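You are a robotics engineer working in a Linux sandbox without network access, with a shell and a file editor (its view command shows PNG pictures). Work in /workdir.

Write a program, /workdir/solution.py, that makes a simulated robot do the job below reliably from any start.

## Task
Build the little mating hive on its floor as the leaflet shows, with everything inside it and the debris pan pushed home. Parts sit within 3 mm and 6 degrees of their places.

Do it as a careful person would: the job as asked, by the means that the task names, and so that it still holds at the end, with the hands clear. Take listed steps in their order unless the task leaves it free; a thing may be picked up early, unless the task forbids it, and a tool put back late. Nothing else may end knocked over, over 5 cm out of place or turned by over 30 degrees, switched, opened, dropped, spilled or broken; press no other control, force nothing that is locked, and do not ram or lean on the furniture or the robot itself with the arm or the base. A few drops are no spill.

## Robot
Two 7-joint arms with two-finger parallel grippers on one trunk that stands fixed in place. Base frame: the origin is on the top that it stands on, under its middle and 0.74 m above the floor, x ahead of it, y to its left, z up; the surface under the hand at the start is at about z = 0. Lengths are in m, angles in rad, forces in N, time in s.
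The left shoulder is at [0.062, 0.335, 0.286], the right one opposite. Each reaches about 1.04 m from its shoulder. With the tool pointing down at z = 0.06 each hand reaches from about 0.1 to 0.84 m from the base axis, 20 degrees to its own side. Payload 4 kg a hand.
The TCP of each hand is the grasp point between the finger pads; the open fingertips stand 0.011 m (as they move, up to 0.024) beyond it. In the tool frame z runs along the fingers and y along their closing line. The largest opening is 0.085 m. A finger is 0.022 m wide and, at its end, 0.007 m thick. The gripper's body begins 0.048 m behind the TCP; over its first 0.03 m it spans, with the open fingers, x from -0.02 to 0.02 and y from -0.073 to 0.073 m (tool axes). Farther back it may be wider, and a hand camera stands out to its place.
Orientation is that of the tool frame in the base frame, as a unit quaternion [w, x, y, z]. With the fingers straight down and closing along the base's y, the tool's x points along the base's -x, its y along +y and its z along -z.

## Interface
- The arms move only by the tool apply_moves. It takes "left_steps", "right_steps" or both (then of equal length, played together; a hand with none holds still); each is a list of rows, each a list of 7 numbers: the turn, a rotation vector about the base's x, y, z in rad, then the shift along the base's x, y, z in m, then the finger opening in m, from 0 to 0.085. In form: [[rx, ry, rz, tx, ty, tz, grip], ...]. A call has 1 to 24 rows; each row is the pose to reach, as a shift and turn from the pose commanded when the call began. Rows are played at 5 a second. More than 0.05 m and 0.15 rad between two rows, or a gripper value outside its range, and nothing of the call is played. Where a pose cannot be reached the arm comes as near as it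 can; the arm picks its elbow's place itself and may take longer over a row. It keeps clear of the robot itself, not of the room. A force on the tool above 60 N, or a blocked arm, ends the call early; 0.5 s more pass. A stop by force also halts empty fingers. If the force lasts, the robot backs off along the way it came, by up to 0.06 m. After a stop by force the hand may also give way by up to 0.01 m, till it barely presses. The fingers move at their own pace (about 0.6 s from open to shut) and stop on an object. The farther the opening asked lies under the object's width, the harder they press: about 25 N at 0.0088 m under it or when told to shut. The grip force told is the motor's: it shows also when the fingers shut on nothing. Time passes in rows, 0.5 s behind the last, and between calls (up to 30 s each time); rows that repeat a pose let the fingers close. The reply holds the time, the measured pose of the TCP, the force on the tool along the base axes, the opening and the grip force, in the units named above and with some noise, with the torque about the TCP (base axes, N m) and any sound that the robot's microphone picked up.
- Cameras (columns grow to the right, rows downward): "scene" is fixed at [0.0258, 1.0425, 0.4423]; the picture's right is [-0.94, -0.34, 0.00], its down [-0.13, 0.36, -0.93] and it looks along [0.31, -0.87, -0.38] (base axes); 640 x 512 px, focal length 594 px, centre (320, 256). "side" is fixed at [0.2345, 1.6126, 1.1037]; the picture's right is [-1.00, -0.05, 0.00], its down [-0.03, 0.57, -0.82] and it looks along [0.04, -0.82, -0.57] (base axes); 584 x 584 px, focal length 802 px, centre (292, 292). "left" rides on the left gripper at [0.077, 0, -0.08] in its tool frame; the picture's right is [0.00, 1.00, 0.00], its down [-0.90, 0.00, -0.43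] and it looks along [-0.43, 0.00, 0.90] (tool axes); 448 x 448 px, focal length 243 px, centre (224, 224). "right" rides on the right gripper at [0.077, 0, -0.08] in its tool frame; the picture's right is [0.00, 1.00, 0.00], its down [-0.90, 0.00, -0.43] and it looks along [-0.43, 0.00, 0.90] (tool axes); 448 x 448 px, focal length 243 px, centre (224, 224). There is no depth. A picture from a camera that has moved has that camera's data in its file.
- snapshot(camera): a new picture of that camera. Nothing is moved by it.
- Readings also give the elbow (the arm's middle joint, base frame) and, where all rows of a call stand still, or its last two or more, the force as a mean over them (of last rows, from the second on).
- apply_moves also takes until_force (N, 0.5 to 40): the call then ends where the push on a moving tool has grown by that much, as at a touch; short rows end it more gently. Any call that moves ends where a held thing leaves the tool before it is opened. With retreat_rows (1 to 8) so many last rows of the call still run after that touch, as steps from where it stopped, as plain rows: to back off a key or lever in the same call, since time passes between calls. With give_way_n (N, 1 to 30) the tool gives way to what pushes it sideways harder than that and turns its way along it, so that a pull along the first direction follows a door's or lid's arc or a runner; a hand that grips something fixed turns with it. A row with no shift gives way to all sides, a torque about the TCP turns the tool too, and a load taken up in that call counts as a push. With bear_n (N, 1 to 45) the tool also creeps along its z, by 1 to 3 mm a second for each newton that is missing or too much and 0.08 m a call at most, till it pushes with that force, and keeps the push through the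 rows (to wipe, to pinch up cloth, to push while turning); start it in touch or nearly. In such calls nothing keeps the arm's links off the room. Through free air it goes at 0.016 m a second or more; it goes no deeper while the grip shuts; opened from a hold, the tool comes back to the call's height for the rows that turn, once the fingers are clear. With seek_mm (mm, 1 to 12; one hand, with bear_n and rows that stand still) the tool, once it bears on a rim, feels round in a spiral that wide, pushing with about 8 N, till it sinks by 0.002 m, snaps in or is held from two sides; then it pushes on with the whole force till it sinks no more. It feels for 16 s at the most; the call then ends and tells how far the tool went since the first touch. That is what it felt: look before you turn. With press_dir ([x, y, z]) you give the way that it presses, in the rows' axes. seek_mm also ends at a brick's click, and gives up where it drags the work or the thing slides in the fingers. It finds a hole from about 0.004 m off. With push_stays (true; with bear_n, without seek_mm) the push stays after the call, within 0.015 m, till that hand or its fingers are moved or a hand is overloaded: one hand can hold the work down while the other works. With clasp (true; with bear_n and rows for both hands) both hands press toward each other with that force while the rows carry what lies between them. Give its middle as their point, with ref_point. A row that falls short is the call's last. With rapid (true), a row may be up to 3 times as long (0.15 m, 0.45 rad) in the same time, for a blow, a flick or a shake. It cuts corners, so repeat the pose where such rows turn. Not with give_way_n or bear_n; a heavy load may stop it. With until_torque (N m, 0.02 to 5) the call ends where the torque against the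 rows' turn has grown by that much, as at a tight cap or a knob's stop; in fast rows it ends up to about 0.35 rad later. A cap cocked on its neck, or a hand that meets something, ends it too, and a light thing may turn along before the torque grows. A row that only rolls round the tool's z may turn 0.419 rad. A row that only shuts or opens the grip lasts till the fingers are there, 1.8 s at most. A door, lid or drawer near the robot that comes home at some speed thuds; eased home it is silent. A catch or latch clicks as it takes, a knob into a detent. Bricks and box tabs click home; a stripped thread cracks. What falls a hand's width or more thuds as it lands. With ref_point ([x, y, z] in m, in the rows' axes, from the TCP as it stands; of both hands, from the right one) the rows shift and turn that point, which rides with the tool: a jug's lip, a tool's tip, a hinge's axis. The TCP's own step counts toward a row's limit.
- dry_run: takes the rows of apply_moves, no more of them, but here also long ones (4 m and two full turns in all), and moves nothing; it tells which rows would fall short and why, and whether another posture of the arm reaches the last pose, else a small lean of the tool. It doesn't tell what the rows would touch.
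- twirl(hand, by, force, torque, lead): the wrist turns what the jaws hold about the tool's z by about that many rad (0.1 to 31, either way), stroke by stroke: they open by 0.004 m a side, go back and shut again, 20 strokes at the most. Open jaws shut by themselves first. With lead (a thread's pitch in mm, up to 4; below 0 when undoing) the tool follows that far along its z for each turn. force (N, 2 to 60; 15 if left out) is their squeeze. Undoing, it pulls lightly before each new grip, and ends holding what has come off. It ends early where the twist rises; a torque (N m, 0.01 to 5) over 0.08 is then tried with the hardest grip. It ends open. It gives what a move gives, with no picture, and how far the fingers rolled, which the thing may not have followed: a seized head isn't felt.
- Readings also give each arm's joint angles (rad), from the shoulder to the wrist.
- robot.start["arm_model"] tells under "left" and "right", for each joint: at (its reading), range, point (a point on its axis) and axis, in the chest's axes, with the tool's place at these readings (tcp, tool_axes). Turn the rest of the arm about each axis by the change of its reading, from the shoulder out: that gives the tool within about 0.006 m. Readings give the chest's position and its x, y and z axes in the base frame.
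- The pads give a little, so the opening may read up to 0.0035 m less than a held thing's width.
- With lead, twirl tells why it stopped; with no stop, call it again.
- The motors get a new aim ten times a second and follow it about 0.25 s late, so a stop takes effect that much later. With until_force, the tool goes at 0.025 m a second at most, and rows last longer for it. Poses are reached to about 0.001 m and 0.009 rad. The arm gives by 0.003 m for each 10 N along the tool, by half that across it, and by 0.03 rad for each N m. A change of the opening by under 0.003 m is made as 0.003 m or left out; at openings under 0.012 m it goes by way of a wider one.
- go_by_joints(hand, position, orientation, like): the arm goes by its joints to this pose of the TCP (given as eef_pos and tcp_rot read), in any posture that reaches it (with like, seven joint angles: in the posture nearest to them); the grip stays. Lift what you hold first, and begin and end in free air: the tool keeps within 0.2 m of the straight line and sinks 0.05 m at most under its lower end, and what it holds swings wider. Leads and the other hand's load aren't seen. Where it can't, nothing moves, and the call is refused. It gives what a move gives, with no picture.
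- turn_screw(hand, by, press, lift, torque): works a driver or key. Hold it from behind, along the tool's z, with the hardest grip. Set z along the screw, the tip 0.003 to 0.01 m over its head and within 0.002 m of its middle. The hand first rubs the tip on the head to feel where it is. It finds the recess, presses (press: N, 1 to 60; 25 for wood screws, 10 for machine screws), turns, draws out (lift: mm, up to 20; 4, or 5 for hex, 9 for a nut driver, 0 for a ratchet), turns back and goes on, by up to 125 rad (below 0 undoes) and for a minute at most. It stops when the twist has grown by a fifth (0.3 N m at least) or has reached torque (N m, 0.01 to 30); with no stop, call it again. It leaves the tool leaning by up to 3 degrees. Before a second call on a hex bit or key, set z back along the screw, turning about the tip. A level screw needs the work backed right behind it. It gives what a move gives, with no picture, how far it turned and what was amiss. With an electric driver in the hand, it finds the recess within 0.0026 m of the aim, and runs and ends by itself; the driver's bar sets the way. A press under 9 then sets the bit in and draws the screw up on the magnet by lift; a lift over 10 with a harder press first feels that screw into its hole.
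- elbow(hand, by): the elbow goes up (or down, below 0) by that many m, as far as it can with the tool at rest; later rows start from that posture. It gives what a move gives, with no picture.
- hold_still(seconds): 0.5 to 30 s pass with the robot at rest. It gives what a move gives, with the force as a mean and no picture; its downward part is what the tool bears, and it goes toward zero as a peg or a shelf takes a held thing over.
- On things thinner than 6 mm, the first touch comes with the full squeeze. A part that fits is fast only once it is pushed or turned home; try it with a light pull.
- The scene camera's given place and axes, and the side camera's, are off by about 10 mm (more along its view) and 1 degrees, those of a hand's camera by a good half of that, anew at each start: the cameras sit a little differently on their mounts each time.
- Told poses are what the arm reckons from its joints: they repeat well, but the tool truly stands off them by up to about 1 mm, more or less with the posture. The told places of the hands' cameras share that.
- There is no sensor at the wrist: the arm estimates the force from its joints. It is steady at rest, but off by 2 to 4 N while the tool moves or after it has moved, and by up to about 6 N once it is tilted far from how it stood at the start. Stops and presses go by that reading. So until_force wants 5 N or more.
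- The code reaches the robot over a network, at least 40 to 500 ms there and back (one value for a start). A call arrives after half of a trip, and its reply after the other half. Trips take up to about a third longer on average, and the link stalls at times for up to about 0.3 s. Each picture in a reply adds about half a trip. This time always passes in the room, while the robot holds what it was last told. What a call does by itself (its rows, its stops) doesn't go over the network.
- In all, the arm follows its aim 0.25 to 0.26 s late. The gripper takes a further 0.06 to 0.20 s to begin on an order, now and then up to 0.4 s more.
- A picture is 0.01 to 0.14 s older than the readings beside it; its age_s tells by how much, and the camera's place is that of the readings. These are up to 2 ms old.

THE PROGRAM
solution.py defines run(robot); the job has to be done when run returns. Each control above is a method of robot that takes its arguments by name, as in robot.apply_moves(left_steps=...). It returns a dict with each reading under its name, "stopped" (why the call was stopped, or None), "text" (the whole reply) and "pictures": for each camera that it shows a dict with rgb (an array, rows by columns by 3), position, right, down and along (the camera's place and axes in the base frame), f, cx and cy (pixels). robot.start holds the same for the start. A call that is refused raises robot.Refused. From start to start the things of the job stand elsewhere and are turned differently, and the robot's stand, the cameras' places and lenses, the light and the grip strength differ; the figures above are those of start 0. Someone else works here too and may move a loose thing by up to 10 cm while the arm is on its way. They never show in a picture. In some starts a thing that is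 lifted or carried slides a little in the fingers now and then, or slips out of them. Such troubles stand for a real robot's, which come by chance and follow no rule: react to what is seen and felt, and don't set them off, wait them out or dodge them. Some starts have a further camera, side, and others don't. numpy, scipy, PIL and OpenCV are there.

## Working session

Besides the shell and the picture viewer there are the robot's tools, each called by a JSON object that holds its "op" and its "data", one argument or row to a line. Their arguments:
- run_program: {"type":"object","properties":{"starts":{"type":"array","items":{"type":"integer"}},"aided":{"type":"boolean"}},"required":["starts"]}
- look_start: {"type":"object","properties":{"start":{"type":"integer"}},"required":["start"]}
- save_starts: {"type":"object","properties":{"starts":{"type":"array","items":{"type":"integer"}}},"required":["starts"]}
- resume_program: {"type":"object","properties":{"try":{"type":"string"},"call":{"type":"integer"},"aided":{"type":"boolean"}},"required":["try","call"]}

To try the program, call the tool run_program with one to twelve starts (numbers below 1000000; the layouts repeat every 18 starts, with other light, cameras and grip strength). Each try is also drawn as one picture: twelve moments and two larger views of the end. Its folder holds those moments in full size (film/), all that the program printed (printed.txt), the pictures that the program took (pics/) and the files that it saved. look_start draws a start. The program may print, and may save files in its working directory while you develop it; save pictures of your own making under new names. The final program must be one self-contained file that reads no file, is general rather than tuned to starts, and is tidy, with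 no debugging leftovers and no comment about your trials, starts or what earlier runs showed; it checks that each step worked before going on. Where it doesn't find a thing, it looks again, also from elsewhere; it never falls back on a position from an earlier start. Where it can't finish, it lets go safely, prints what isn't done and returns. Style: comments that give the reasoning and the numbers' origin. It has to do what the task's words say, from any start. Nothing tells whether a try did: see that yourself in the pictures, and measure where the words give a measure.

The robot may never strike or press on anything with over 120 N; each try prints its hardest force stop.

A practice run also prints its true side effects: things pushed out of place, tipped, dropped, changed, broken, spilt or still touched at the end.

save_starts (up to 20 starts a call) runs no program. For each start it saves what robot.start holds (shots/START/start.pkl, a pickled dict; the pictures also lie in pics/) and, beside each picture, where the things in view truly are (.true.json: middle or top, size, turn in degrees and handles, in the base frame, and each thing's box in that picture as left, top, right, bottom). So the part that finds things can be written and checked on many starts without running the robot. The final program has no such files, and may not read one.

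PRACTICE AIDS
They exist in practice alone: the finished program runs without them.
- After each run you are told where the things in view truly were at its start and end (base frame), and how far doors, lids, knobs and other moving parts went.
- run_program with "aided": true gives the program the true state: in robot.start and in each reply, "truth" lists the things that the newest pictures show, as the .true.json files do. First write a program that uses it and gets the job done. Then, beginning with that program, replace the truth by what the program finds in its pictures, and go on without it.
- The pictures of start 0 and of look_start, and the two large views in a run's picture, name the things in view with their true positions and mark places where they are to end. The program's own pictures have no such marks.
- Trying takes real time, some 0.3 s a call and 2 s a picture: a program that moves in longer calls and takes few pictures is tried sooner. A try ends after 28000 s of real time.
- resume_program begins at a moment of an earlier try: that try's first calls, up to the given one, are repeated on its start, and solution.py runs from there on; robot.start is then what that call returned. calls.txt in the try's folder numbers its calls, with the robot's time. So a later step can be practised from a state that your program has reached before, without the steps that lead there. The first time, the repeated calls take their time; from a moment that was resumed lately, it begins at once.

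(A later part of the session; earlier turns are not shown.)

```bash
cd /workdir && ls && wc -l src/*.py dev/*.py && cat src/a_geometry.py src/b_arm.py
```

```text
__pycache__
dev
pics
runs
shots
solution.py
src
start0
    87 src/a_geometry.py
   115 src/b_arm.py
   256 src/c_shapes.py
   428 src/d_vision.py
   155 src/e_world.py
   201 src/f_planning.py
   219 src/g_robot.py
   200 src/h_transfer.py
   544 src/i_job.py
    44 dev/base.py
    50 dev/exp.py
    61 dev/hook.py
    22 dev/kin.py
    30 dev/layouts.py
   170 dev/meas.py
    47 dev/models.py
   151 dev/off.py
    20 dev/pics.py
    22 dev/replay.py
    13 dev/sheet.py
    21 dev/sv.py
    22 dev/tail.py
    18 dev/tr.py
  2896 total
import collections
import contextlib
import functools
import itertools
import math

import cv2
import numpy as np
from scipy import ndimage
from scipy.sparse.csgraph import dijkstra
from scipy.spatial.transform import Rotation

# ----------------------------------------------------------------------------
# Poses.  A pose is a 4 x 4 matrix; lengths are in metres, angles in radians.
# ----------------------------------------------------------------------------
MM = 0.001
EX, EY, EZ = np.eye(3)
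HANDS = ("left", "right")


def unit(v):
    v = np.asarray(v, float)
    return v / np.linalg.norm(v, axis=-1, keepdims=True)


def turn(vector):
    """The rotation matrix of a rotation vector."""
    return cv2.Rodrigues(np.asarray(vector, float))[0]


def turn_of(rotation):
    """The rotation vector of a rotation matrix."""
    return Rotation.from_matrix(rotation[:3, :3]).as_rotvec()


def pose(place=(0, 0, 0), rotation=None):
    out = np.eye(4)
    out[:3, 3] = place
    if rotation is not None:
        out[:3, :3] = rotation
    return out


def flat(x, y, yaw=0.0, z=0.0):
    """The pose of an upright thing."""
    return pose((x, y, z), turn(EZ * yaw))


def inverse(T):
    return pose(-T[:3, :3].T @ T[:3, 3], T[:3, :3].T)


def carry(T, points):
    """The points of a thing that stands at T."""
    return points @ T[:3, :3].T + T[:3, 3]


def shifted(T, by):
    """T moved along the outer axes."""
    return pose(T[:3, 3] + by, T[:3, :3])


def nudge(step):
    """The small motion [turn, shift] as a pose."""
    return pose(step[3:], turn(step[:3]))


def yaw_of(T):
    return math.atan2(T[1, 0], T[0, 0])


def wrap(angle):
    return (angle + np.pi) % (2 * np.pi) - np.pi


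def apart(A, B):
    """The distance and the angle between two poses."""
    cosine = (np.trace(A[:3, :3].T @ B[:3, :3]) - 1) / 2
    return np.linalg.norm(A[:3, 3] - B[:3, 3]), math.acos(min(1.0, max(-1.0, cosine)))


def between(A, B, share):
    """The pose that lies this share of the straight way from A to B."""
    way = turn_of(B[:3, :3] @ A[:3, :3].T)
    return pose(A[:3, 3] + share * (B[:3, 3] - A[:3, 3]), turn(share * way) @ A[:3, :3])


# ----------------------------------------------------------------------------
# The arms.  All functions work on stacks of postures at once.
# ----------------------------------------------------------------------------
def spins(axis, angles):
    """Rotation matrices about one axis, by Rodrigues' formula."""
    K = np.cross(np.eye(3), axis)
    angles = np.asarray(angles, float)[..., None, None]
    return np.eye(3) + np.sin(angles) * K + (1 - np.cos(angles)) * (K @ K)


def euler_zyz(R, flipped):
    """The angles of Rz Ry Rz = R: the set with the small first turn, or the other."""
    angles = np.stack([np.arctan2(R[:, 1, 2], R[:, 0, 2]), np.arccos(np.clip(R[:, 2, 2], -1, 1)),
                       np.arctan2(R[:, 2, 1], -R[:, 2, 0])], 1)
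    other = wrap(angles * [1, -1, 1] + [np.pi, 0, np.pi])
    return np.where(flipped(angles)[:, None], other, angles)


class Arm:
    """The kinematics of one arm, from the model that the robot tells."""

    def __init__(self, start, hand):
        model = start["arm_model"][hand]
        chest = pose(start["chest position"], np.array(start["chest axes"]).T)
        points = carry(chest, np.array(model["point"]))
        axes = unit(np.array(model["axis"]) @ chest[:3, :3].T)
        tool = chest @ pose(model["tcp"], Rotation.from_matrix(np.array(model["tool_axes"]).T).as_matrix())
        # Turn every joint back to zero, where the arm stands straight up.
        for j in reversed(range(7)):
            R = turn(-model["at"][j] * axes[j])
            back = pose(points[j] - R @ points[j], R)
            points[j + 1:], axes[j + 1:], tool = carry(back, points[j + 1:]), axes[j + 1:] @ R.T, back @ tool
        self.points, self.axes, self.straight = points, axes, tool
        self.signs = np.sign(axes.sum(1))
        self.low, self.high = np.array(model["range"]).T
        self.shoulder = np.array([*points[0, :2], points[1, 2]])
        self.upper, self.fore, self.wrist = np.diff([*points[[1, 3, 5], 2], tool[2, 3]])
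        # Column, upper arm, forearm and wrist, each with the link that carries it; the
        # joints between them are thicker.  The flange lies 0.15 m behind the TCP.
        shoulder, elbow, wrist = (np.array([points[j - 1, 0], points[j - 1, 1] / 2 + points[j + 1, 1] / 2, points[j, 2]]) for j in (1, 3, 5))
        limbs = [(0, chain([*points[0, :2], 0.02], shoulder, 0.050)), (0, chain(shoulder, shoulder, 0.062)),
                 (1, chain(shoulder, elbow, 0.051)[1:-1]), (2, chain(elbow, elbow, 0.062)),
                 (3, chain(elbow, wrist, 0.047)[1:-1]), (4, chain(wrist, wrist, 0.052)),
                 (5, chain(wrist, carry(tool, -0.16 * EZ), 0.042)[1:])]
        self.limbs = np.vstack([balls for _, balls in limbs])
        self.carriers = np.concatenate([[link] * len(balls) for link, balls in limbs])

    def links(self, q):
        """The motions of the seven links from the straight arm, and the tool's pose."""
        q = np.atleast_2d(q)
        out = np.zeros((len(q), 8, 4, 4))
        out[..., 3, 3] = 1
        for j in range(7):
            out[:, j, :3, :3] = R = spins(self.axes[j], q[:, j])
            out[:, j, :3, 3] = self.points[j] - R @ self.points[j]
            if j:
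                out[:, j] = out[:, j - 1] @ out[:, j]
        out[:, 7] = out[:, 6] @ self.straight
        return out

    def tool(self, q):
        return self.links(q)[0, 7]

    def balls(self, q, gap, load=np.zeros((0, 4))):
        """For each posture the balls of the arm, then of the hand, then of its load."""
        links = self.links(q)
        hand = np.vstack([HAND_BALLS, finger_balls(gap), load])
        limbs = np.einsum("nbij,bj->nbi", links[:, self.carriers, :3], np.c_[self.limbs[:, :3], np.ones(len(self.limbs))])
        centres = np.concatenate([limbs, hand[:, :3] @ links[:, 7, :3, :3].swapaxes(1, 2) + links[:, 7, None, :3, 3]], 1)
        return np.dstack([centres, np.tile(np.r_[self.limbs[:, 3], hand[:, 3]], (len(links), 1))])

    def settle(self, q, goals, rounds=6):
        """The postures near q that reach the goals (damped Newton steps), and which do."""
        q = np.array(q, float)
        for step in range(rounds + 1):
            links = self.links(q)
            tools = links[:, 7]
            miss = np.c_[goals[:, :3, 3] - tools[:, :3, 3],
                         0.3 * Rotation.from_matrix(goals[:, :3, :3] @ tools[:, :3, :3].swapaxes(-1, -2)).as_rotvec()]
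            size = np.linalg.norm(miss, axis=1)
            if step == rounds or size.max() < 1e-5:
                return q, size < 2e-4
            axes = np.einsum("njab,jb->nja", links[:, :7, :3, :3], self.axes)
            points = np.einsum("njab,jb->nja", links[:, :7, :3, :3], self.points) + links[:, :7, :3, 3]
            J = np.concatenate([np.cross(axes, tools[:, None, :3, 3] - points), 0.3 * axes], 2)
            q += np.clip(J @ np.linalg.solve(J.swapaxes(-1, -2) @ J + 2e-5 * np.eye(6), miss[..., None]), -0.3, 0.3)[..., 0]

    def solve(self, goals, swivel, flip=False):
        """Postures for the goals with the elbow swung sideways from upright by swivel."""
        goals = np.asarray(goals).reshape(-1, 4, 4)
        swivel = np.broadcast_to(swivel, len(goals))[:, None]
        reach = goals[:, :3, 3] - self.wrist * goals[:, :3, 2] - self.shoulder
        span = np.linalg.norm(reach, axis=1, keepdims=True)
        cosine = (span ** 2 - self.upper ** 2 - self.fore ** 2) / (2 * self.upper * self.fore)
        bend = np.arccos(np.clip(cosine, -0.99, 0.9999))
        lift = np.arctan2(self.fore * np.sin(bend), self.upper + self.fore * np.cos(bend))
        along = reach / span
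        side = unit(np.cross(EZ, along) + 1e-9)
        out = np.cos(swivel) * np.cross(along, side) + np.sin(swivel) * side
        upper, hinge = np.cos(lift) * along + np.sin(lift) * out, np.cross(out, along)
        R = np.stack([np.cross(hinge, upper), hinge, upper], 2)
        shoulder = euler_zyz(R, lambda a: abs(a[:, 2]) > np.pi / 2)
        rest = (R @ spins(EY, bend[:, 0])).swapaxes(-1, -2) @ goals[:, :3, :3] @ self.straight[:3, :3].T
        wrist = euler_zyz(rest, lambda a: (abs(a[:, 0]) > np.pi / 2) != flip)
        q = np.c_[shoulder, bend, wrist] * self.signs
        good = (abs(cosine[:, 0]) < 1) & (self.slack(q) > -0.1)
        if good.any():
            q[good], good[good] = self.settle(q[good], goals[good])
        return q, good & (self.slack(q) > 0.02)

    def slack(self, q):
        """How far the nearest joint is from its stop."""
        return np.minimum(q - self.low, self.high - q).min(-1)
```

```bash
cd /workdir && cat src/c_shapes.py
```

```text
# ----------------------------------------------------------------------------
# Shapes.  Every thing is a few coloured boxes and upright rods, written down
# in millimetres as measured in close pictures; the origin is under its middle.
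# ----------------------------------------------------------------------------
WOOD, GREEN, BLUE, YELLOW, RED, ORANGE, CREAM, GREY, BROWN, PAPER, VENEER, PLAIN = range(12)


def box(x, y, z, colour):
    """A box.  A single number for x or y means from minus to plus that much."""
    spans = [(-s, s) if np.isscalar(s) else sorted(s) for s in (x, y, z)]
    return [[*np.transpose(spans).ravel(), colour, 0]]


def rod(x, y, radius, z, colour, corner=False):
    """An upright rod; of one that rounds off a corner only the outer quarter shows."""
    return [[x - radius, y - radius, z[0], x + radius, y + radius, z[1], colour, 1 + corner]]


def mirrored(solids, *axes):
    """The solids with their mirror images along each of the axes."""
    for axis in axes:
        images = np.array(solids, float)
        images[:, [axis, axis + 3]] = -images[:, [axis + 3, axis]]
        solids = solids + images.tolist()
    return solids


def ring(x, y, radius, z):
    """The outline of a hole."""
    return [(x + radius * math.cos(a), y + radius * math.sin(a), z) for a in np.linspace(0, 2 * np.pi, 17)]


def steps(length, spacing):
    """Evenly spread shares of a length, at most this far apart."""
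    count = max(1, math.ceil(length / spacing))
    return (np.arange(count) + 0.5) / count


class Shape:
    """Solids, with points on their edges (to fit) and on their skin (to recognise)."""

    def __init__(self, solids, marks=(), spacing=2.5 * MM):
        solids = np.array(solids, float)
        self.low, self.high = solids[:, :3] * MM, solids[:, 3:6] * MM
        self.colours, self.round, self.corner = solids[:, 6].astype(int), solids[:, 7] > 0, solids[:, 7] > 1
        self.middles, self.halves = (self.low + self.high) / 2, (self.high - self.low) / 2
        self.least, self.most = self.low.min(0), self.high.max(0)
        self.middle, self.half = (self.least + self.most) / 2, (self.most - self.least) / 2
        self.radius, self.spacing = np.linalg.norm(self.half), spacing
        edges = [self.rims(i, spacing) if self.round[i] else self.ridges(i, spacing) for i in range(len(solids))]
        for line in marks:
            for a, b in itertools.pairwise(np.array(line) * MM):
                edges.append([[*(a + s * (b - a)), *unit(b - a)] for s in steps(np.linalg.norm(b - a), spacing)])
        self.edges = np.vstack([np.reshape(rows, (-1, 6)) for rows in edges])
        skin = np.vstack([self.faces(i, self.radius / 16) for i in range(len(solids))])
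        self.skin = skin[self.distance(skin[:, :3] + 0.1 * MM * skin[:, 3:6]) > 0]

    def balls(self):
        """Eighty small balls spread over the shape, corners first, to stand for it when it is carried."""
        points = np.vstack([self.edges[:, :3], self.skin[:, :3]])
        away, chosen = np.linalg.norm(points - self.middle, axis=1), []
        for _ in range(80):
            chosen.append(points[away.argmax()])
            to_newest = np.linalg.norm(points - chosen[-1], axis=1)
            away = np.minimum(away, to_newest) if chosen[1:] else to_newest
        return np.c_[chosen, np.full(80, away.max() / 4)]

    def ridges(self, i, spacing):
        """Point and direction along a box's edges, but not where they lie flush with a neighbour."""
        found = [np.zeros((0, 6))]
        for axis in np.flatnonzero(self.halves[i] > 1.6 * MM):
            along, across, upward = np.roll(np.eye(3), -axis, 0)
            sides = [a * across + b * upward for a, b in itertools.product((-1, 1), repeat=2)]
            shares = 2 * steps(2 * self.halves[i, axis], spacing)[:, None] - 1
            for side in sides:
                points = self.middles[i] + self.halves[i] * (side + shares * along)
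                filled = sum(self.distance(points + 0.1 * MM * probe) == 0 for probe in sides)
                found.append(np.c_[points, np.tile(along, (len(points), 1))][filled % 2 == 1])
        return np.vstack(found)

    def radials(self, i, angles):
        """The directions from a rod's axis at these angles, as far as it shows there."""
        radials = np.c_[np.cos(angles), np.sin(angles)]
        return radials[(radials * self.middles[i, :2] * self.corner[i] >= 0).all(1)]

    def rims(self, i, spacing):
        radius = self.halves[i, 0]
        return [[*(self.middles[i, :2] + radius * out), z, -out[1], out[0], 0] for z in (self.low[i, 2], self.high[i, 2])
                for out in self.radials(i, 2 * np.pi * steps(2 * np.pi * radius, spacing / 2))]

    def faces(self, i, spacing):
        """Point, normal and colour on the faces of a solid."""
        found = []
        for axis, sign in itertools.product(range(3), (-1, 1)):
            shares = [[sign] if k == axis else 2 * steps(2 * self.halves[i, k], spacing) - 1 for k in range(3)]
            points = np.array(list(itertools.product(*shares)))
            normals = np.tile(sign * np.eye(3)[axis], (len(points), 1))
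            if self.round[i]:
                # Squeeze the square onto the circle.
                points[:, :2] *= np.sqrt(1 - points[:, 1::-1] ** 2 / 2)
                normals = normals if axis == 2 else points * [1, 1, 0]
            if np.prod(np.delete(self.halves[i], axis)) > spacing ** 2 / 8:
                found.append(np.c_[self.middles[i] + self.halves[i] * points, normals, np.full(len(points), self.colours[i])])
        return np.vstack(found + [np.zeros((0, 7))])

    def outlines(self, eye):
        """The edges, with the lines where the rods turn away from this eye."""
        found = [self.edges]
        for i in np.flatnonzero(self.round):
            middle, half = self.middles[i], self.halves[i]
            away = np.linalg.norm((eye - middle)[:2])
            if away > 1.5 * half[0]:
                angles = math.atan2(*(eye - middle)[1::-1]) + np.array([-1, 1]) * math.acos(half[0] / away)
                found += [[[*(middle + half * [*out, 2 * s - 1]), 0, 0, 1] for s in steps(2 * half[2], 1.5 * MM)]
                          for out in self.radials(i, angles)]
        return np.vstack(found)

    def distance(self, points):
        """How far the points lie outside; zero within."""
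        corner = self.halves[:, 0] * self.round
        x, y, z = (np.maximum(abs(points[:, k, None] - self.middles[:, k]) - self.halves[:, k] + (k < 2) * corner, 0)
                   for k in range(3))
        return np.sqrt((np.maximum(np.sqrt(x * x + y * y) - corner, 0) ** 2 + z * z).min(1))

    def hits(self, eye, rays):
        """At what multiple of each ray from the eye the shape begins (inf for a miss)."""
        out = np.full(len(rays), np.inf)
        pace = 1 / np.where(abs(rays) < 1e-9, 1e-9, rays)
        ends = (self.least - eye) * pace, (self.most - eye) * pace
        near = np.flatnonzero(np.minimum(*ends).max(1).clip(0) < np.maximum(*ends).min(1))
        # The solids are taken a hair smaller, so that none hides its own edges.
        ends = [[(limit[:, k] - eye[k]) * pace[near, k, None] for limit in (self.low + 1e-4, self.high - 1e-4)] for k in range(3)]
        enter = np.maximum.reduce([np.minimum(*pair) for pair in ends])
        leave = np.minimum.reduce([np.maximum(*pair) for pair in ends])
        for i in np.flatnonzero(self.round):
            offset, level = (eye - self.middles[i])[:2], rays[near, :2]
            a, b = (level ** 2).sum(1) + 1e-12, level @ offset
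            root = np.sqrt(np.maximum(b * b - a * (offset @ offset - (self.halves[i, 0] - 2e-4) ** 2), 0))
            enter[:, i], leave[:, i] = np.maximum(enter[:, i], (-b - root) / a), np.minimum(leave[:, i], (root - b) / a)
        out[near] = np.where((enter < leave) & (leave > 0), enter, np.inf).min(1)
        return out


def tray(x, y, height, wall, radius, colour):
    """An open box with rounded corners."""
    return (box(x - wall, y - wall, (0, wall), colour) + mirrored(box((x - wall, x), y - radius, (0, height), colour), 0)
            + mirrored(box(x - radius, (y - wall, y), (0, height), colour), 1)
            + mirrored(rod(x - radius, y - radius, radius, (0, height), colour, True), 0, 1))


# The floor: x runs from the entrance to the feeder end, the pan's slot opens toward -y.
DECK, EAVES = 26, 126
POST = (box((89, 107), (49, 67), (DECK, EAVES), WOOD)
        + box((82, 89), (49, 53.4), (DECK, EAVES), WOOD) + box((82, 89), (62.6, 67), (DECK, EAVES), WOOD)
        + box((89, 93.4), (42, 49), (DECK, EAVES), WOOD) + box((102.6, 107), (42, 49), (DECK, EAVES), WOOD))
FLOOR = Shape(
    box(107, 67, (0, 4), BROWN) + mirrored(box((71, 107), 67, (4, 18), WOOD), 0) + box(71, (46, 67), (4, 18), WOOD)
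    + box(107, 67, (18, DECK), WOOD) + mirrored(POST, 0, 1)
    + rod(98, 58, 3, (EAVES, 134), PLAIN) + rod(-98, -58, 3, (EAVES, 134), PLAIN)
    + box((-140, -107), 41.5, (18, DECK), WOOD) + box((-78, 22), 40, (DECK, DECK + 0.3), GREY)
    + box((31, 35), 40, (DECK, 30), WOOD) + box((82, 86), 35, (DECK, 30), WOOD)
    + mirrored(box((40, 76), (46, 50), (DECK, 30), WOOD), 1)
    + box((-122, -118), 32, (DECK, 30), WOOD) + mirrored(box((-118, -104), (27.5, 32), (DECK, 30), WOOD), 1))
PAN = Shape(tray(69.5, 54.7, 11, 1, 3, GREY) + box(12, (-82, -54.7), (0, 3), GREY) + rod(0, -73, 8, (3, 28), RED))
FEEDER = Shape(tray(22.5, 45, 80, 2, 3.5, ORANGE))
CANDY = Shape(box(16, 36, (0, 34), CREAM))
END_WALL = Shape(box(48.5, 4, (0, 100), BLUE))
ENTRANCE_WALL = Shape(box(48.5, 4, (12, 100), YELLOW) + mirrored(box((18, 48.5), 4, (0, 12), YELLOW), 0))
TEETH = (-88.5, -76.2), (-56, -43.3), (-23, -10.2), (10, 19.7), (28.1, 88.5)
SIDE_WALL = Shape(sum((box(tooth, 4, (90, 100), GREEN) for tooth in TEETH), box(88.5, 4, (0, 90), GREEN)))
EXCLUDER = Shape(box(3, 62, (90, 98), GREY) + box(2, 47, (0, 90), PLAIN))
BLOCK = Shape(box(6, 25, (0, 24), RED))
FRAME = Shape(box(9, 62, (77, 85), WOOD) + mirrored(box(6, (40, 46), (0, 77), WOOD), 1)
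              + box(6, 40, (0, 5.5), WOOD) + box(1, 40, (5.5, 77), PLAIN))
CROWN = Shape(box(107, 67, (0, 6), WOOD) + box(7, 50, (6, 22), WOOD) + mirrored(box((75, 89), 50, (6, 22), WOOD), 0),
              [ring(-49.6, 0, 7, 6), ring(98, 58, 4, 6), ring(-98, -58, 4, 6)])
CELL = Shape(rod(0, 0, 10.8, (31, 43), RED) + rod(0, 0, 6, (21, 31), RED) + rod(0, 0, 4.5, (5, 21), PLAIN) + rod(0, 0, 2, (0, 5), PLAIN))
ROOF = Shape(box(114.5, 74.5, (0, 35), GREEN) + box(114.5, 74.5, (35, 37), GREY) + box(30, 7, (37, 57), BROWN))

# What is on the table besides the parts: two racks with pegs, and a stand for the cell.
WALL_RACK = Shape(sum((mirrored(box((22, 38), (y + 5.3, y + 11), (8, 30), BROWN), 0, 1) for y in (-66, -22, 22, 66)),
                      box(94, 85, (0, 8), BROWN)))
FRAME_RACK = Shape(sum((mirrored(box((x + 7, x + 13), (22, 38), (8, 30), BROWN), 0, 1) for x in (-69, -23, 23, 69)),
                       box(88, 60, (0, 8), BROWN)))
CELL_STAND = Shape(rod(0, 0, 19.5, (0, 4), BROWN) + rod(0, 0, 13.3, (4, 35), BROWN), [ring(0, 0, 6, 35)])
# The leaflet is a sheet that leans back by 30 degrees from its lower edge.
LEAFLET = Shape(box((0, 298), 207.5, (-1, 0), PAPER), spacing=8 * MM)
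# From its lower edge: the table top, and the leaflet's stand and the two walls behind it.
TABLE = Shape(box((-686, 214), (-700, 680), (-1, 0), VENEER), spacing=8 * MM)
ROOM = Shape(box((80, 190), 130, (0, 120), PLAIN) + box((214, 400), 900, (0, 1500), PLAIN)
             + box((-900, 400), (-900, -700), (0, 1500), PLAIN), spacing=1.0)
LEAN = pose((0, 0, 8 * MM), turn(-EY * math.radians(59.7)))


class Thing:
    """A shape at a pose, on the table or carried along by another thing or a hand."""

    def __init__(self, name, shape, at, on=None):
        self.name, self.shape, self.at, self.on = name, shape, at, on

    @property
    def T(self):
        return self.at if self.on is None else self.on.T @ self.at

    @T.setter
    def T(self, value):
        self.at = value if self.on is None else inverse(self.on.T) @ value

    def fix_to(self, carrier):
        """From now on the thing goes with the carrier (None: stays where it is)."""
        here, self.on = self.T, carrier
        self.T = here

    def middle(self):
        return carry(self.T, self.shape.middle)

    def pivot(self):
        """The frame in which its small motions are reckoned: in a hand the tool's, else at its middle."""
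        if self.on is None:
            return pose(self.middle())
        return pose(self.middle(), self.on.T[:3, :3]) if isinstance(self.on, Thing) else self.on.T


# ----------------------------------------------------------------------------
# The robot's body as balls (x, y, z, radius), measured in pictures of it.
# ----------------------------------------------------------------------------
def chain(start, end, radius):
    """Balls along a line, close enough to make a smooth rod."""
    count = math.ceil(math.dist(start, end) / (0.8 * radius)) + 1
    return np.c_[np.linspace(start, end, count), np.full(count, radius)]


def fingertip(gap):
    """How far the tips stand beyond the TCP: the fingers swing on links of 57 mm."""
    return math.sqrt((57 * MM) ** 2 - (gap / 2 - 5 * MM) ** 2) - 32 * MM


def finger_balls(gap):
    """Both fingers, in the tool frame: tip, pad, knuckle and the links behind."""
    y, z = gap / 2 / MM, fingertip(gap) / MM
    finger = [(x, y + 3.5, z - 3.5, 3.5) for x in (-8, -2.7, 2.7, 8)]
    finger += [(x, y + 6.3, z - back, 6.3) for x in (-5.5, 5.5) for back in (12, 21, 30)]
    finger += [(x, y + 7, z - 53, 7) for x in (-13, 13)]
    finger += [(0, y + 15, z - 44, 14), (0, y / 2 + 36, z / 2 - 58, 15), (0, 47 + y / 8, -62 - 0.66 * y, 16)]
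    return np.vstack([finger, np.array(finger) * [1, -1, 1, 1]]) * MM


# The palm and the gripper's body, the camera on its bracket, and the box opposite.
HAND_BALLS = MM * np.vstack([
    chain((0, -22, -70), (0, 22, -70), 21), [(0, 0, -108, 41), (0, 0, -135, 41), (-44, 0, -95, 20), (-44, 0, -112, 20)],
    [(81, 0, -100, 22), (55, 0, -115, 18)], chain((52, -30, -157), (52, 30, -157), 22)])
# The camera pole stands between the arms and leans back.
POLE_BALLS = MM * np.vstack([chain((0, 0, 10), (0, 0, 55), 52), chain((-30, 0, 75), (-110, 0, 75), 38),
                             chain((-80, 0, 90), (-380, 0, 900), 28)])
```

```bash
cd /workdir && cat src/d_vision.py
```

```text
# ----------------------------------------------------------------------------
# Pictures.  Only the hands' cameras are used: they come close, and their
# poses are known from the joints.
# ----------------------------------------------------------------------------
# The camera in the tool frame, as the robot's description gives it.
MOUNT = pose((0.0767, 0, -0.0803), turn(EY * -0.4445) @ turn(EZ * np.pi / 2))
# Within one picture the told camera pose is good to about 2 mrad and 0.8 mm; the
# mount as a whole may be off by 10 mrad and 6 mm.
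VIEW_SCATTER = np.repeat([0.002, 0.8 * MM], 3)
MOUNT_SCATTER = np.repeat([0.010, 6 * MM], 3)


# A shade is (log red/green, log blue/green, log green) less the table's, which takes
# out each camera's cast and exposure.  A colour runs from its lit to its shaded look.
SHADES = {WOOD: [(-0.05, -0.14, 0.65), (0.15, -0.55, -0.6)], GREEN: [(-0.42, 0.06, 0.5), (-0.42, -0.22, -1.0)],
          BLUE: [(-0.41, 0.45, 0.45), (-0.48, 0.32, -1.3)], YELLOW: [(-0.07, -0.38, 0.75), (0.10, -0.85, -0.9)],
          RED: [(0.38, 0.21, 0.1), (1.20, 0.05, -1.4)], ORANGE: [(0.28, -0.25, 0.3), (0.75, -1.10, -1.4)],
          CREAM: [(-0.18, 0.09, 0.9), (-0.12, 0.04, 0.4)], GREY: [(-0.21, 0.23, 0.9), (-0.18, 0.18, -1.1)],
          BROWN: [(0.04, -0.09, 0.3), (0.16, -0.34, -1.2)], PAPER: [(-0.20, 0.14, 0.9), (-0.19, 0.12, 0.3)],
          VENEER: [(-0.02, 0.02, 0.2), (0.03, -0.04, -0.9)]}
SHADE_SPREAD = np.array([0.07, 0.09, 0.5])


class Camera:
    """What is learnt about one camera: the error of its mount, and the table's tint in it."""

    def __init__(self):
        self.error = np.zeros(6)
        self.doubt = 8 * MM
        self.table = np.array([0.25, -0.30, 4.5])

    def learn_table(self, views):
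        """Take the table's shade as the median of what lies at its height ahead of the robot."""
        ground = np.mgrid[0.1:0.55:0.01, -0.35:0.35:0.01, 0:1].reshape(3, -1).T
        shades = []
        for view in views:
            points = carry(inverse(view.T), ground)
            shades.append(look_up(view.shades, view.pixels(points[view.open_to(points)])))
        self.table = np.median(np.vstack(shades), 0)


def look_up(image, pixels, smooth=False):
    """The image's values at an array of pixel places; zero outside."""
    pixels = np.asarray(pixels, np.float32)
    if pixels.size == 0:
        return np.zeros(pixels.shape[:-1] + image.shape[2:], image.dtype)
    how = cv2.INTER_CUBIC if smooth else cv2.INTER_LINEAR
    rows = pixels.reshape(-1, pixels.shape[-2], 2)
    # OpenCV takes maps of less than 32768 rows.
    values = [cv2.remap(image, rows[i:i + 30000], None, how) for i in range(0, len(rows), 30000)]
    return np.concatenate(values).reshape(pixels.shape[:-1] + image.shape[2:])


class View:
    """One picture with its camera's pose, and how far away the robot's own body is in each pixel."""

    def __init__(self, picture, camera, balls):
        self.camera, self.slip = camera, np.zeros(6)
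        axes = np.array([picture["right"], picture["down"], picture["along"]]).T
        self.told = pose(picture["position"], Rotation.from_matrix(axes).as_matrix())
        # The told centre counts from the corner of the first pixel, not from its middle.
        self.f, self.centre = picture["f"], np.array([picture["cx"], picture["cy"]]) - 0.5
        self.rgb = picture["rgb"]
        soft = cv2.GaussianBlur(self.rgb.astype(np.float32), (0, 0), 0.6)
        self.slopes = cv2.Scharr(soft, -1, 1, 0) / 32, cv2.Scharr(soft, -1, 0, 1) / 32
        # A step counts as an edge from 3 % of the brightness, over the grain of 1.5 levels.
        self.faint = 0.03 * cv2.GaussianBlur(soft.mean(2), (0, 0), 1.5) + 1.5
        logs = np.log(soft + 3)
        self.shades = np.dstack([logs[..., 0] - logs[..., 1], logs[..., 2] - logs[..., 1], logs[..., 1]])
        self.balls, self.maps = balls, {}
        self.mask_robot()

    @property
    def T(self):
        return self.told @ nudge(self.camera.error + self.slip)

    def mask_robot(self):
        self.robot = np.full(self.faint.shape, 9, np.float32)
        centres = carry(inverse(self.T), self.balls[:, :3])
        around = np.linspace(0, 2 * np.pi, 16, endpoint=False)[:, None]
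        for i in np.argsort(-centres[:, 2]):
            centre, radius = centres[i], self.balls[i, 3] + self.camera.doubt
            if centre[2] > 0.5 * radius and centre @ centre > (1.3 * radius) ** 2:
                right = unit(np.cross(EY, centre))
                rim = centre + 1.05 * radius * (np.cos(around) * right + np.sin(around) * np.cross(unit(centre), right))
                outline = self.pixels(rim).clip(-5000, 5000).round().astype(np.int32)
                cv2.fillConvexPoly(self.robot, outline, centre[2] - self.balls[i, 3] / 2)

    def pixels(self, points):
        """Where points given in the camera's own axes lie in the picture."""
        return points[..., :2] / np.maximum(points[..., 2:], 1e-3) * self.f + self.centre

    def open_to(self, points):
        """Which points (camera axes) are in the picture and not behind the robot."""
        pixels = self.pixels(points)
        inside = (abs(pixels - self.centre) < self.centre - 4).all(-1) & (points[..., 2] > 0.03)
        column, row = np.moveaxis(np.where(inside[..., None], pixels + 0.5, 0).astype(int), -1, 0)
        return inside & (self.robot[row, column] > points[..., 2])

    def visible(self, points, scene):
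        """Which points (camera axes) nothing hides."""
        clear = self.open_to(points)
        for thing in scene:
            if clear.any():
                local = inverse(thing.T) @ self.T
                clear[clear] = thing.shape.hits(local[:3, 3], points[clear] @ local[:3, :3].T) > 0.9995
        return clear

    def worth(self, things):
        """How much of the things is in the picture, and how large."""
        points = carry(inverse(self.T), np.vstack([carry(t.T, t.shape.skin[::40, :3]) for t in things]))
        return (self.open_to(points) / np.linalg.norm(points, axis=1)).mean()

    def likeness(self, colour):
        """How like the colour each pixel is, from 0 to 1."""
        if colour not in self.maps:
            lit, shaded = np.array(SHADES[colour]) / SHADE_SPREAD
            offset, line = ((self.shades - self.camera.table) / SHADE_SPREAD - lit).astype(np.float32), np.float32(shaded - lit)
            share = (offset @ line / (line @ line)).clip(0, 1)
            # Strong colours scatter more, as their weakest channel is nearly dark.
            slack = 1 + (2 * share + 1) * (colour in (RED, ORANGE))
            self.maps[colour] = 1 / (1 + (((offset - share[..., None] * line) ** 2).sum(2) / (3 * slack ** 2)) ** 3)
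        return self.maps[colour]

    def depths(self, scene):
        """How far off the robot or a known thing is in each pixel."""
        height, width = self.robot.shape
        grid = (np.mgrid[1.5:width:4, 1.5:height:4].T - self.centre) / self.f
        rays = np.c_[grid.reshape(-1, 2), np.ones(grid.size // 2)]
        nearest = np.full(len(rays), 9.0)
        for thing in scene:
            local = inverse(thing.T) @ self.T
            nearest = np.minimum(nearest, thing.shape.hits(local[:3, 3], rays @ local[:3, :3].T))
        nearest = cv2.erode(nearest.reshape(grid.shape[:2]).astype(np.float32), np.ones((3, 3)))
        return np.minimum(self.robot, cv2.resize(nearest, (width, height), interpolation=cv2.INTER_NEAREST))

    def edges_of(self, thing, scene):
        """The points and directions of the thing's edges that show, in its own frame."""
        to_camera = inverse(self.T) @ thing.T
        edges = thing.shape.outlines(inverse(to_camera)[:3, 3])
        # Points closer together than two pixels tell nothing new.
        pixel = np.linalg.norm(carry(to_camera, thing.shape.middle)) / self.f
        edges = edges[::max(1, int(2 * pixel / thing.shape.spacing))]
        return edges[self.visible(carry(to_camera, edges[:, :3]), scene)]

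    def pictured(self, thing, edges):
        """The edge points in the camera's axes, the way across each in the picture, and whether it has a length there."""
        to_camera = inverse(self.T) @ thing.T
        points, directions = carry(to_camera, edges[:, :3]), edges[:, 3:] @ to_camera[:3, :3].T
        along = directions[:, :2] - points[:, :2] * directions[:, 2:] / np.maximum(points[:, 2:], 1e-3)
        length = np.linalg.norm(along, axis=1) + 1e-9
        return points, along[:, ::-1] * [-1, 1] / length[:, None], length > 0.25

    def contrast(self, pixels, normals):
        """For rows of pixels with a normal each: the slope across, and how distinct an edge that makes (0 to 4)."""
        x, y = (look_up(slope, pixels, True) for slope in self.slopes)
        a, b = normals[:, None, :1], normals[:, None, 1:]
        across, along = np.sqrt(((x * a + y * b) ** 2).mean(2)), np.sqrt(((y * a - x * b) ** 2).mean(2))
        return across, ((across - 1.5 * along) / look_up(self.faint, pixels).clip(1.5)).clip(0, 4)

    def likely_shifts(self, things, scene):
        """The three shifts across the view, of up to 12 pixels, that put the things' edges best on the picture's.

        They are given as angles, right and down.
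        """
        points, normals, usable = map(np.concatenate, zip(*(self.pictured(t, self.edges_of(t, scene)) for t in things)))
        chosen = np.flatnonzero(usable)[::1 + usable.sum() // 400]
        if len(chosen) < 20:
            return []
        grid = np.mgrid[-12:13, -12:13].reshape(2, -1).T
        scores = np.sqrt(self.contrast(self.pixels(points[chosen, None]) + grid, np.float32(normals[chosen]))[1]).mean(0)
        peaks = np.flatnonzero(scores == ndimage.maximum_filter(scores.reshape(25, 25), 3).ravel())
        return grid[peaks[np.argsort(-scores[peaks])[:3]]] / self.f

    def nearest_edges(self, pixels, normals, reach):
        """How far along each normal the picture has an edge, and how distinct it is (0 to 1)."""
        offsets = np.arange(-reach - 0.5, reach + 0.6, 0.5)
        across, strength = self.contrast(pixels[:, None] + normals[:, None] * offsets[:, None], normals)
        strength = strength[:, 1:-1]
        peaks = (across[:, 1:-1] >= across[:, :-2]) & (across[:, 1:-1] > across[:, 2:]) & (strength > 0.7)
        rows = np.arange(len(pixels))
        best = (peaks * np.sqrt(strength) * np.exp(-1.4 * (offsets[1:-1] / reach) ** 2)).argmax(1)
        before, at, after = (across[rows, best + k] for k in range(3))
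        exact = offsets[best + 1] + 0.25 * (before - after) / np.minimum(before - 2 * at + after, -1e-6)
        found = peaks[rows, best]
        return exact * found, strength[rows, best] / 4 * found


# ----------------------------------------------------------------------------
# Fitting poses to the edges in pictures.
# ----------------------------------------------------------------------------
def standing(shift, angle):
    """How far a thing that rests on something level may be off: about and along the base's axes."""
    return np.array([0.002, 0.002, angle, shift, shift, 0.3 * MM])


def level(T):
    """The pose set upright on the table."""
    return flat(*T[:2, 3], yaw_of(T))


def fit(views, scene, free, using, reaches=(4, 3, 2, 1.5, 1.5), mounts=False, scatter=VIEW_SCATTER, locks=None):
    """Move things till the edges of those in `using` lie on edges in the views (Gauss-Newton, robustly weighted).

    free maps each thing to how far it may be off, as turns and shifts at its pivot; what
    rides on a free thing goes with it.  Each view's pose may give by the scatter, and with
    mounts each camera's too.  Edges are sought within each of the reaches (pixels) in turn.
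    With locks, a view's pose for each (view, thing), they are first sought as seen from there.
    """
    cameras = list(dict.fromkeys(view.camera for view in views)) if mounts else []
    place = {unknown: 6 * i + np.arange(6) for i, unknown in enumerate([*free, *views, *cameras])}
    prior = np.concatenate([*free.values(), *[scatter] * len(views), *[MOUNT_SCATTER] * len(cameras)]) ** -2.0
    state = np.concatenate([np.zeros(6 * len(free)), *[v.slip for v in views], *[c.error for c in cameras]])
    for step, reach in enumerate(reaches):
        if step % 3 == 0:
            showing = {(view, thing): view.edges_of(thing, scene) for view in views for thing in using}
        pivots = {mover: mover.pivot() for mover in free}
        H, g = np.diag(prior), -prior * state
        for (view, thing), edges in showing.items():
            locked = bool(locks) and step == 0
            if len(edges) < 4 or locked and (view, thing) not in locks:
                continue
            points, normals, usable = view.pictured(thing, edges)
            pixels = view.pixels(points)
            sought = view.pixels(carry(inverse(locks[view, thing]) @ thing.T, edges[:, :3])) if locked else pixels
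            offsets, weights = view.nearest_edges(sought, normals, reach)
            # Neighbouring points err alike, so each counts as if it were good to a pixel only.
            weights = weights * usable / (1 + (offsets / (0.3 * reach)) ** 2)
            offsets += ((sought - pixels) * normals).sum(1)
            pull = np.c_[normals, -(normals * points[:, :2]).sum(1) / points[:, 2]] * view.f / points[:, 2:]
            blocks = {eye: -np.c_[np.cross(points, pull), pull] for eye in (view, view.camera) if eye in place}
            for mover in {thing, thing.on}.intersection(free):
                pivot = inverse(view.T) @ pivots[mover]
                blocks[mover] = np.c_[np.cross(points - pivot[:3, 3], pull) @ pivot[:3, :3], pull @ pivot[:3, :3]]
            J, index = np.hstack(list(blocks.values())), np.concatenate([place[unknown] for unknown in blocks])
            H[np.ix_(index, index)] += (J.T * weights) @ J
            g[index] += (J.T * weights) @ offsets
        change = np.linalg.solve(H, g)
        state += change
        # What rides is moved first, while its carrier still stands where the pivots were taken.
        for mover in sorted(free, key=lambda m: m.on not in free):
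            mover.T = pivots[mover] @ nudge(change[place[mover]]) @ inverse(pivots[mover]) @ mover.T
        for view in views:
            view.slip = state[place[view]].copy()
        for camera in cameras:
            camera.error = state[place[camera]].copy()


def family(thing, scene):
    """The thing and what rides on it."""
    return [thing] + [other for other in scene if other.on is thing]


# How well pictures bear things out: the shares of their edges and of their colours that are
# there, a score made of both, and how many pixels of edge were in sight.  A true match has
# 0.6 to 0.85 of its edges there, one that is a few pixels off up to 0.55, a false one up to 0.4.
Support = collections.namedtuple("Support", "score edges colours length")
GOOD, FAIR = 0.68, 0.5


def support(views, scene, things):
    edge = colour = edge_count = colour_count = length = 0
    for view, thing in itertools.product(views, things):
        to_camera = inverse(view.T) @ thing.T
        # Near views show more, and count for more.
        weight = 1 / (carry(to_camera, thing.shape.middle) ** 2).sum()
        edges = view.edges_of(thing, scene)
        if len(edges):
            points, normals, usable = view.pictured(thing, edges)
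            offsets, strength = view.nearest_edges(view.pixels(points), normals, 1.5)
            edge += weight * (usable * (strength > 0) * np.exp(-offsets ** 2 / 2)).sum()
            edge_count, length = edge_count + weight * usable.sum(), length + 2 * usable.sum()
        skin = thing.shape.skin[thing.shape.skin[:, 6] != PLAIN][::3]
        points = carry(to_camera, skin[:, :3])
        facing = -(unit(points) * (skin[:, 3:6] @ to_camera[:3, :3].T)).sum(1)
        shown = facing > 0.2
        shown[shown] = view.visible(points[shown], scene)
        for kind in np.unique(skin[shown, 6]):
            these = shown & (skin[:, 6] == kind)
            colour += weight * look_up(view.likeness(int(kind)), view.pixels(points[these])) @ facing[these]
        colour_count += weight * facing[shown].sum()
    edges, colours = edge / max(edge_count, 1e-9), colour / max(colour_count, 1e-9)
    return Support(edges * min(1, 0.4 + colours), edges, colours, length)


@contextlib.contextmanager
def on_trial(views):
    """A fit that may be a wrong one mustn't leave its mark on the views."""
    slips = [view.slip for view in views]
    yield
    for view, view.slip in zip(views, slips):
        pass


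def lock_on(view, scene, things):
    """The pose from which the view shows the things as they stand, or None.

    Edges lie only a few pixels apart, so a fit from one start may settle on the wrong ones.
    """
    best, best_pose = FAIR, None
    for right, down in view.likely_shifts(things, scene):
        with on_trial([view]):
            view.slip = view.slip + [down, -right, 0, 0, 0, 0]
            fit([view], scene, {}, things, (3, 2.5, 2, 2, 1.5, 1.5), scatter=MOUNT_SCATTER)
            found = support([view], scene, things)
            if found.score > best:
                best, best_pose = found.score, view.T
        if best > GOOD:
            break
    return best_pose


def careful_fit(views, scene, free, groups, mounts=False):
    """Fit things after locking each view on to each group of them; tells the views that locked on to the first."""
    poses = {(view, i): lock_on(view, scene, group) for view in views for i, group in enumerate(groups)}
    locks = {(view, thing): T for (view, i), T in poses.items() if T is not None for thing in groups[i]}
    fit(views, scene, free, sum(groups, []), (2, 2.5, 2, 1.5, 1.5, 1.5), mounts, locks=locks)
    return [view for view in views if poses[view, 0] is not None]


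# ----------------------------------------------------------------------------
# Searching.  The pictures are laid onto level planes at the heights of a thing's
# upper faces, and its pattern of colours and edges is slid and turned over them.
# ----------------------------------------------------------------------------
EDGE = -1


def pattern(things, cell):
    """Rows of x, y, height, colour (or EDGE), direction and weight, for the things seen from
    above.  Their faces and edges count for them, their colour just beyond counts against."""
    def uncovered(points, slack):
        eye = 50 * EZ
        return np.min([t.shape.hits(carry(inverse(t.T), eye), (points - eye) @ t.T[:3, :3]) for t in things], 0) > 1 + slack

    rows = []
    for thing in things:
        skin, edges = thing.shape.skin, thing.shape.edges
        skin = skin[(skin[:, 3:6] @ thing.T[2, :3] > 0.45) & (skin[:, 6] != PLAIN)]
        rows.append(np.c_[carry(thing.T, skin[:, :3]), skin[:, 6], np.zeros(len(skin))])
        along = edges[:, 3:] @ thing.T[:3, :3].T
        level = abs(along[:, 2]) < 0.3
        # Edges on the ground are hidden from half of all sides.
        edges = np.c_[carry(thing.T, edges[:, :3]), np.full(len(edges), EDGE), np.arctan2(along[:, 1], along[:, 0])][level]
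        rows.append(edges[edges[:, 2] > thing.middle()[2] * (thing.shape.half[2] > 7 * MM and thing.shape is not FLOOR)- MM])
    rows = np.vstack(rows)
    rows = rows[uncovered(rows[:, :3], -1e-5)]
    # Heights within a cell of one another share a plane, and the six fullest planes are kept.
    heights, groups, dice = [], [], np.random.default_rng(0)
    while len(rows) and len(heights) < 6:
        counts = (abs(rows[::7, None, 2] - rows[:, 2]) < 0.6 * cell).sum(1)
        on_plane = abs(rows[:, 2] - rows[::7, 2][counts.argmax()]) < 0.6 * cell
        heights.append(np.median(rows[on_plane, 2]))
        rows[on_plane, 2] = heights[-1]
        groups += [rows[on_plane & (rows[:, 3] == kind)] for kind in np.unique(rows[on_plane, 3])]
        rows = rows[abs(rows[:, 2] - heights[-1]) > max(0.6 * cell, np.ptp(rows[:, 2]) * (cell > 10 * MM) / 8)]
    faces, lines, beyond = [], [], []
    for group in groups:
        count = 2 + int(2 * math.sqrt(len(group)))
        (lines if group[0, 3] == EDGE else faces).append(dice.permutation(group)[:count])
        if group[0, 3] != EDGE:
            around = dice.uniform(0, 2 * np.pi, 600)
            outside = dice.choice(group, 600)
            outside[:, :2] += 3 * cell * np.c_[np.cos(around), np.sin(around)]
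            clear = np.min([t.shape.distance(carry(inverse(t.T), outside[:, :3])) for t in things], 0) > 1.5 * cell
            beyond.append(outside[clear & uncovered(outside[:, :3], 1)][:count])
    return np.vstack([np.c_[rows, np.full(len(rows), weight / max(len(rows), 1))]
                      for rows, weight in zip(map(np.vstack, (faces, lines, beyond)), (0.5, 1.0, -0.3))])


def plane_evidence(views, scene, grid, wanted):
    """For each wanted (height, colour or EDGE): what the views show over the grid at that height.

    An edge is a complex number of twice its direction, so that edges which agree add up.
    """
    sums = {key: [0, 0.1] for key in wanted}
    for view in views:
        depths, from_base = view.depths(scene), inverse(view.T)
        level = (grid @ from_base[:3, :2].T + from_base[:3, 3]).astype(np.float32)
        for height in {key[0] for key in wanted}:
            points = level + np.float32(height * from_base[:3, 2])
            pixels = view.pixels(points).astype(np.float32)
            shown = (points[..., 2] > 0.03) & (look_up(depths, pixels) > points[..., 2] + 0.003)
            weight = cv2.erode(np.float32(shown), None) / np.einsum("ijk,ijk->ij", points, points)
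            for key in (key for key in wanted if key[0] == height and weight.any()):
                if key[1] == EDGE:
                    shades = look_up(view.shades, pixels)
                    x, y = cv2.Sobel(shades, -1, 0, 1), cv2.Sobel(shades, -1, 1, 0)
                    xx, yy, xy = (np.einsum("ijk,ijk->ij", a, b) for a, b in ((x, x), (y, y), (x, y)))
                    # A step of 12 % (four times that, after Sobel) counts half.
                    value = (yy - xx - 2j * xy) / (xx + yy + 0.5 ** 2)
                else:
                    value = look_up(view.likeness(int(key[1])), pixels)
                sums[key] = sums[key][0] + weight * value, sums[key][1] + weight
    means = {key: total / weight + np.zeros(grid.shape[:2]) for key, (total, weight) in sums.items()}
    return {key: [cv2.GaussianBlur(np.float32(part), (0, 0), 0.7) for part in (mean.real, mean.imag)] for key, mean in means.items()}


def likely_places(views, scene, things, within, count):
    """The planar motions that bring the things to where the views show them best.

    within(points) tells which places on the table may be tried.
    """
    cell = np.clip(max(t.shape.radius for t in things) / 24, 2.5 * MM, 15 * MM)
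    rows = pattern(things, cell)
    rim = int(np.linalg.norm(rows[:, :2], axis=1).max() / cell) + 2
    coarse = np.mgrid[-0.6:1.3:0.02, -1.2:1.2:0.02].reshape(2, -1).T
    coarse = coarse[within(coarse)]
    if len(coarse) == 0:
        return []
    low, high = coarse.min(0) - 0.02 - rim * cell, coarse.max(0) + 0.02 + rim * cell
    grid = np.mgrid[low[0]:high[0]:cell, low[1]:high[1]:cell].transpose(1, 2, 0)
    planes = plane_evidence(views, scene, grid, {tuple(key) for key in rows[:, 2:4]})
    inner = grid[rim:-rim, rim:-rim]
    best, best_yaw = np.zeros((2, *inner.shape[:2]), np.float32)
    for yaw in 2 * np.pi * steps(2 * np.pi * rim, 2):
        total = np.zeros_like(best)
        cells = (rows[:, :2] @ turn(EZ * yaw)[:2, :2].T / cell).round().astype(int) + rim
        for (i, j), (height, kind, direction, weight) in zip(cells.tolist(), rows[:, 2:].tolist()):
            shares = (math.cos(2 * (direction + yaw)), math.sin(2 * (direction + yaw))) if kind == EDGE else (1,)
            for plane, share in zip(planes[height, kind], shares):
                cv2.scaleAdd(plane[i:i + len(best), j:j + best.shape[1]], weight * share, total, total)
        best_yaw[total > best] = yaw
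        best = np.maximum(best, total)
    best *= within(inner.reshape(-1, 2)).reshape(best.shape)
    peaks = np.argwhere((best == ndimage.maximum_filter(best, 7)) & (best > 0.12))
    peaks = sorted(map(tuple, peaks), key=lambda p: -best[p])[:count]
    return [flat(*inner[p], float(best_yaw[p])) for p in peaks if best[p] > 0.7 * best[peaks[0]]]
```

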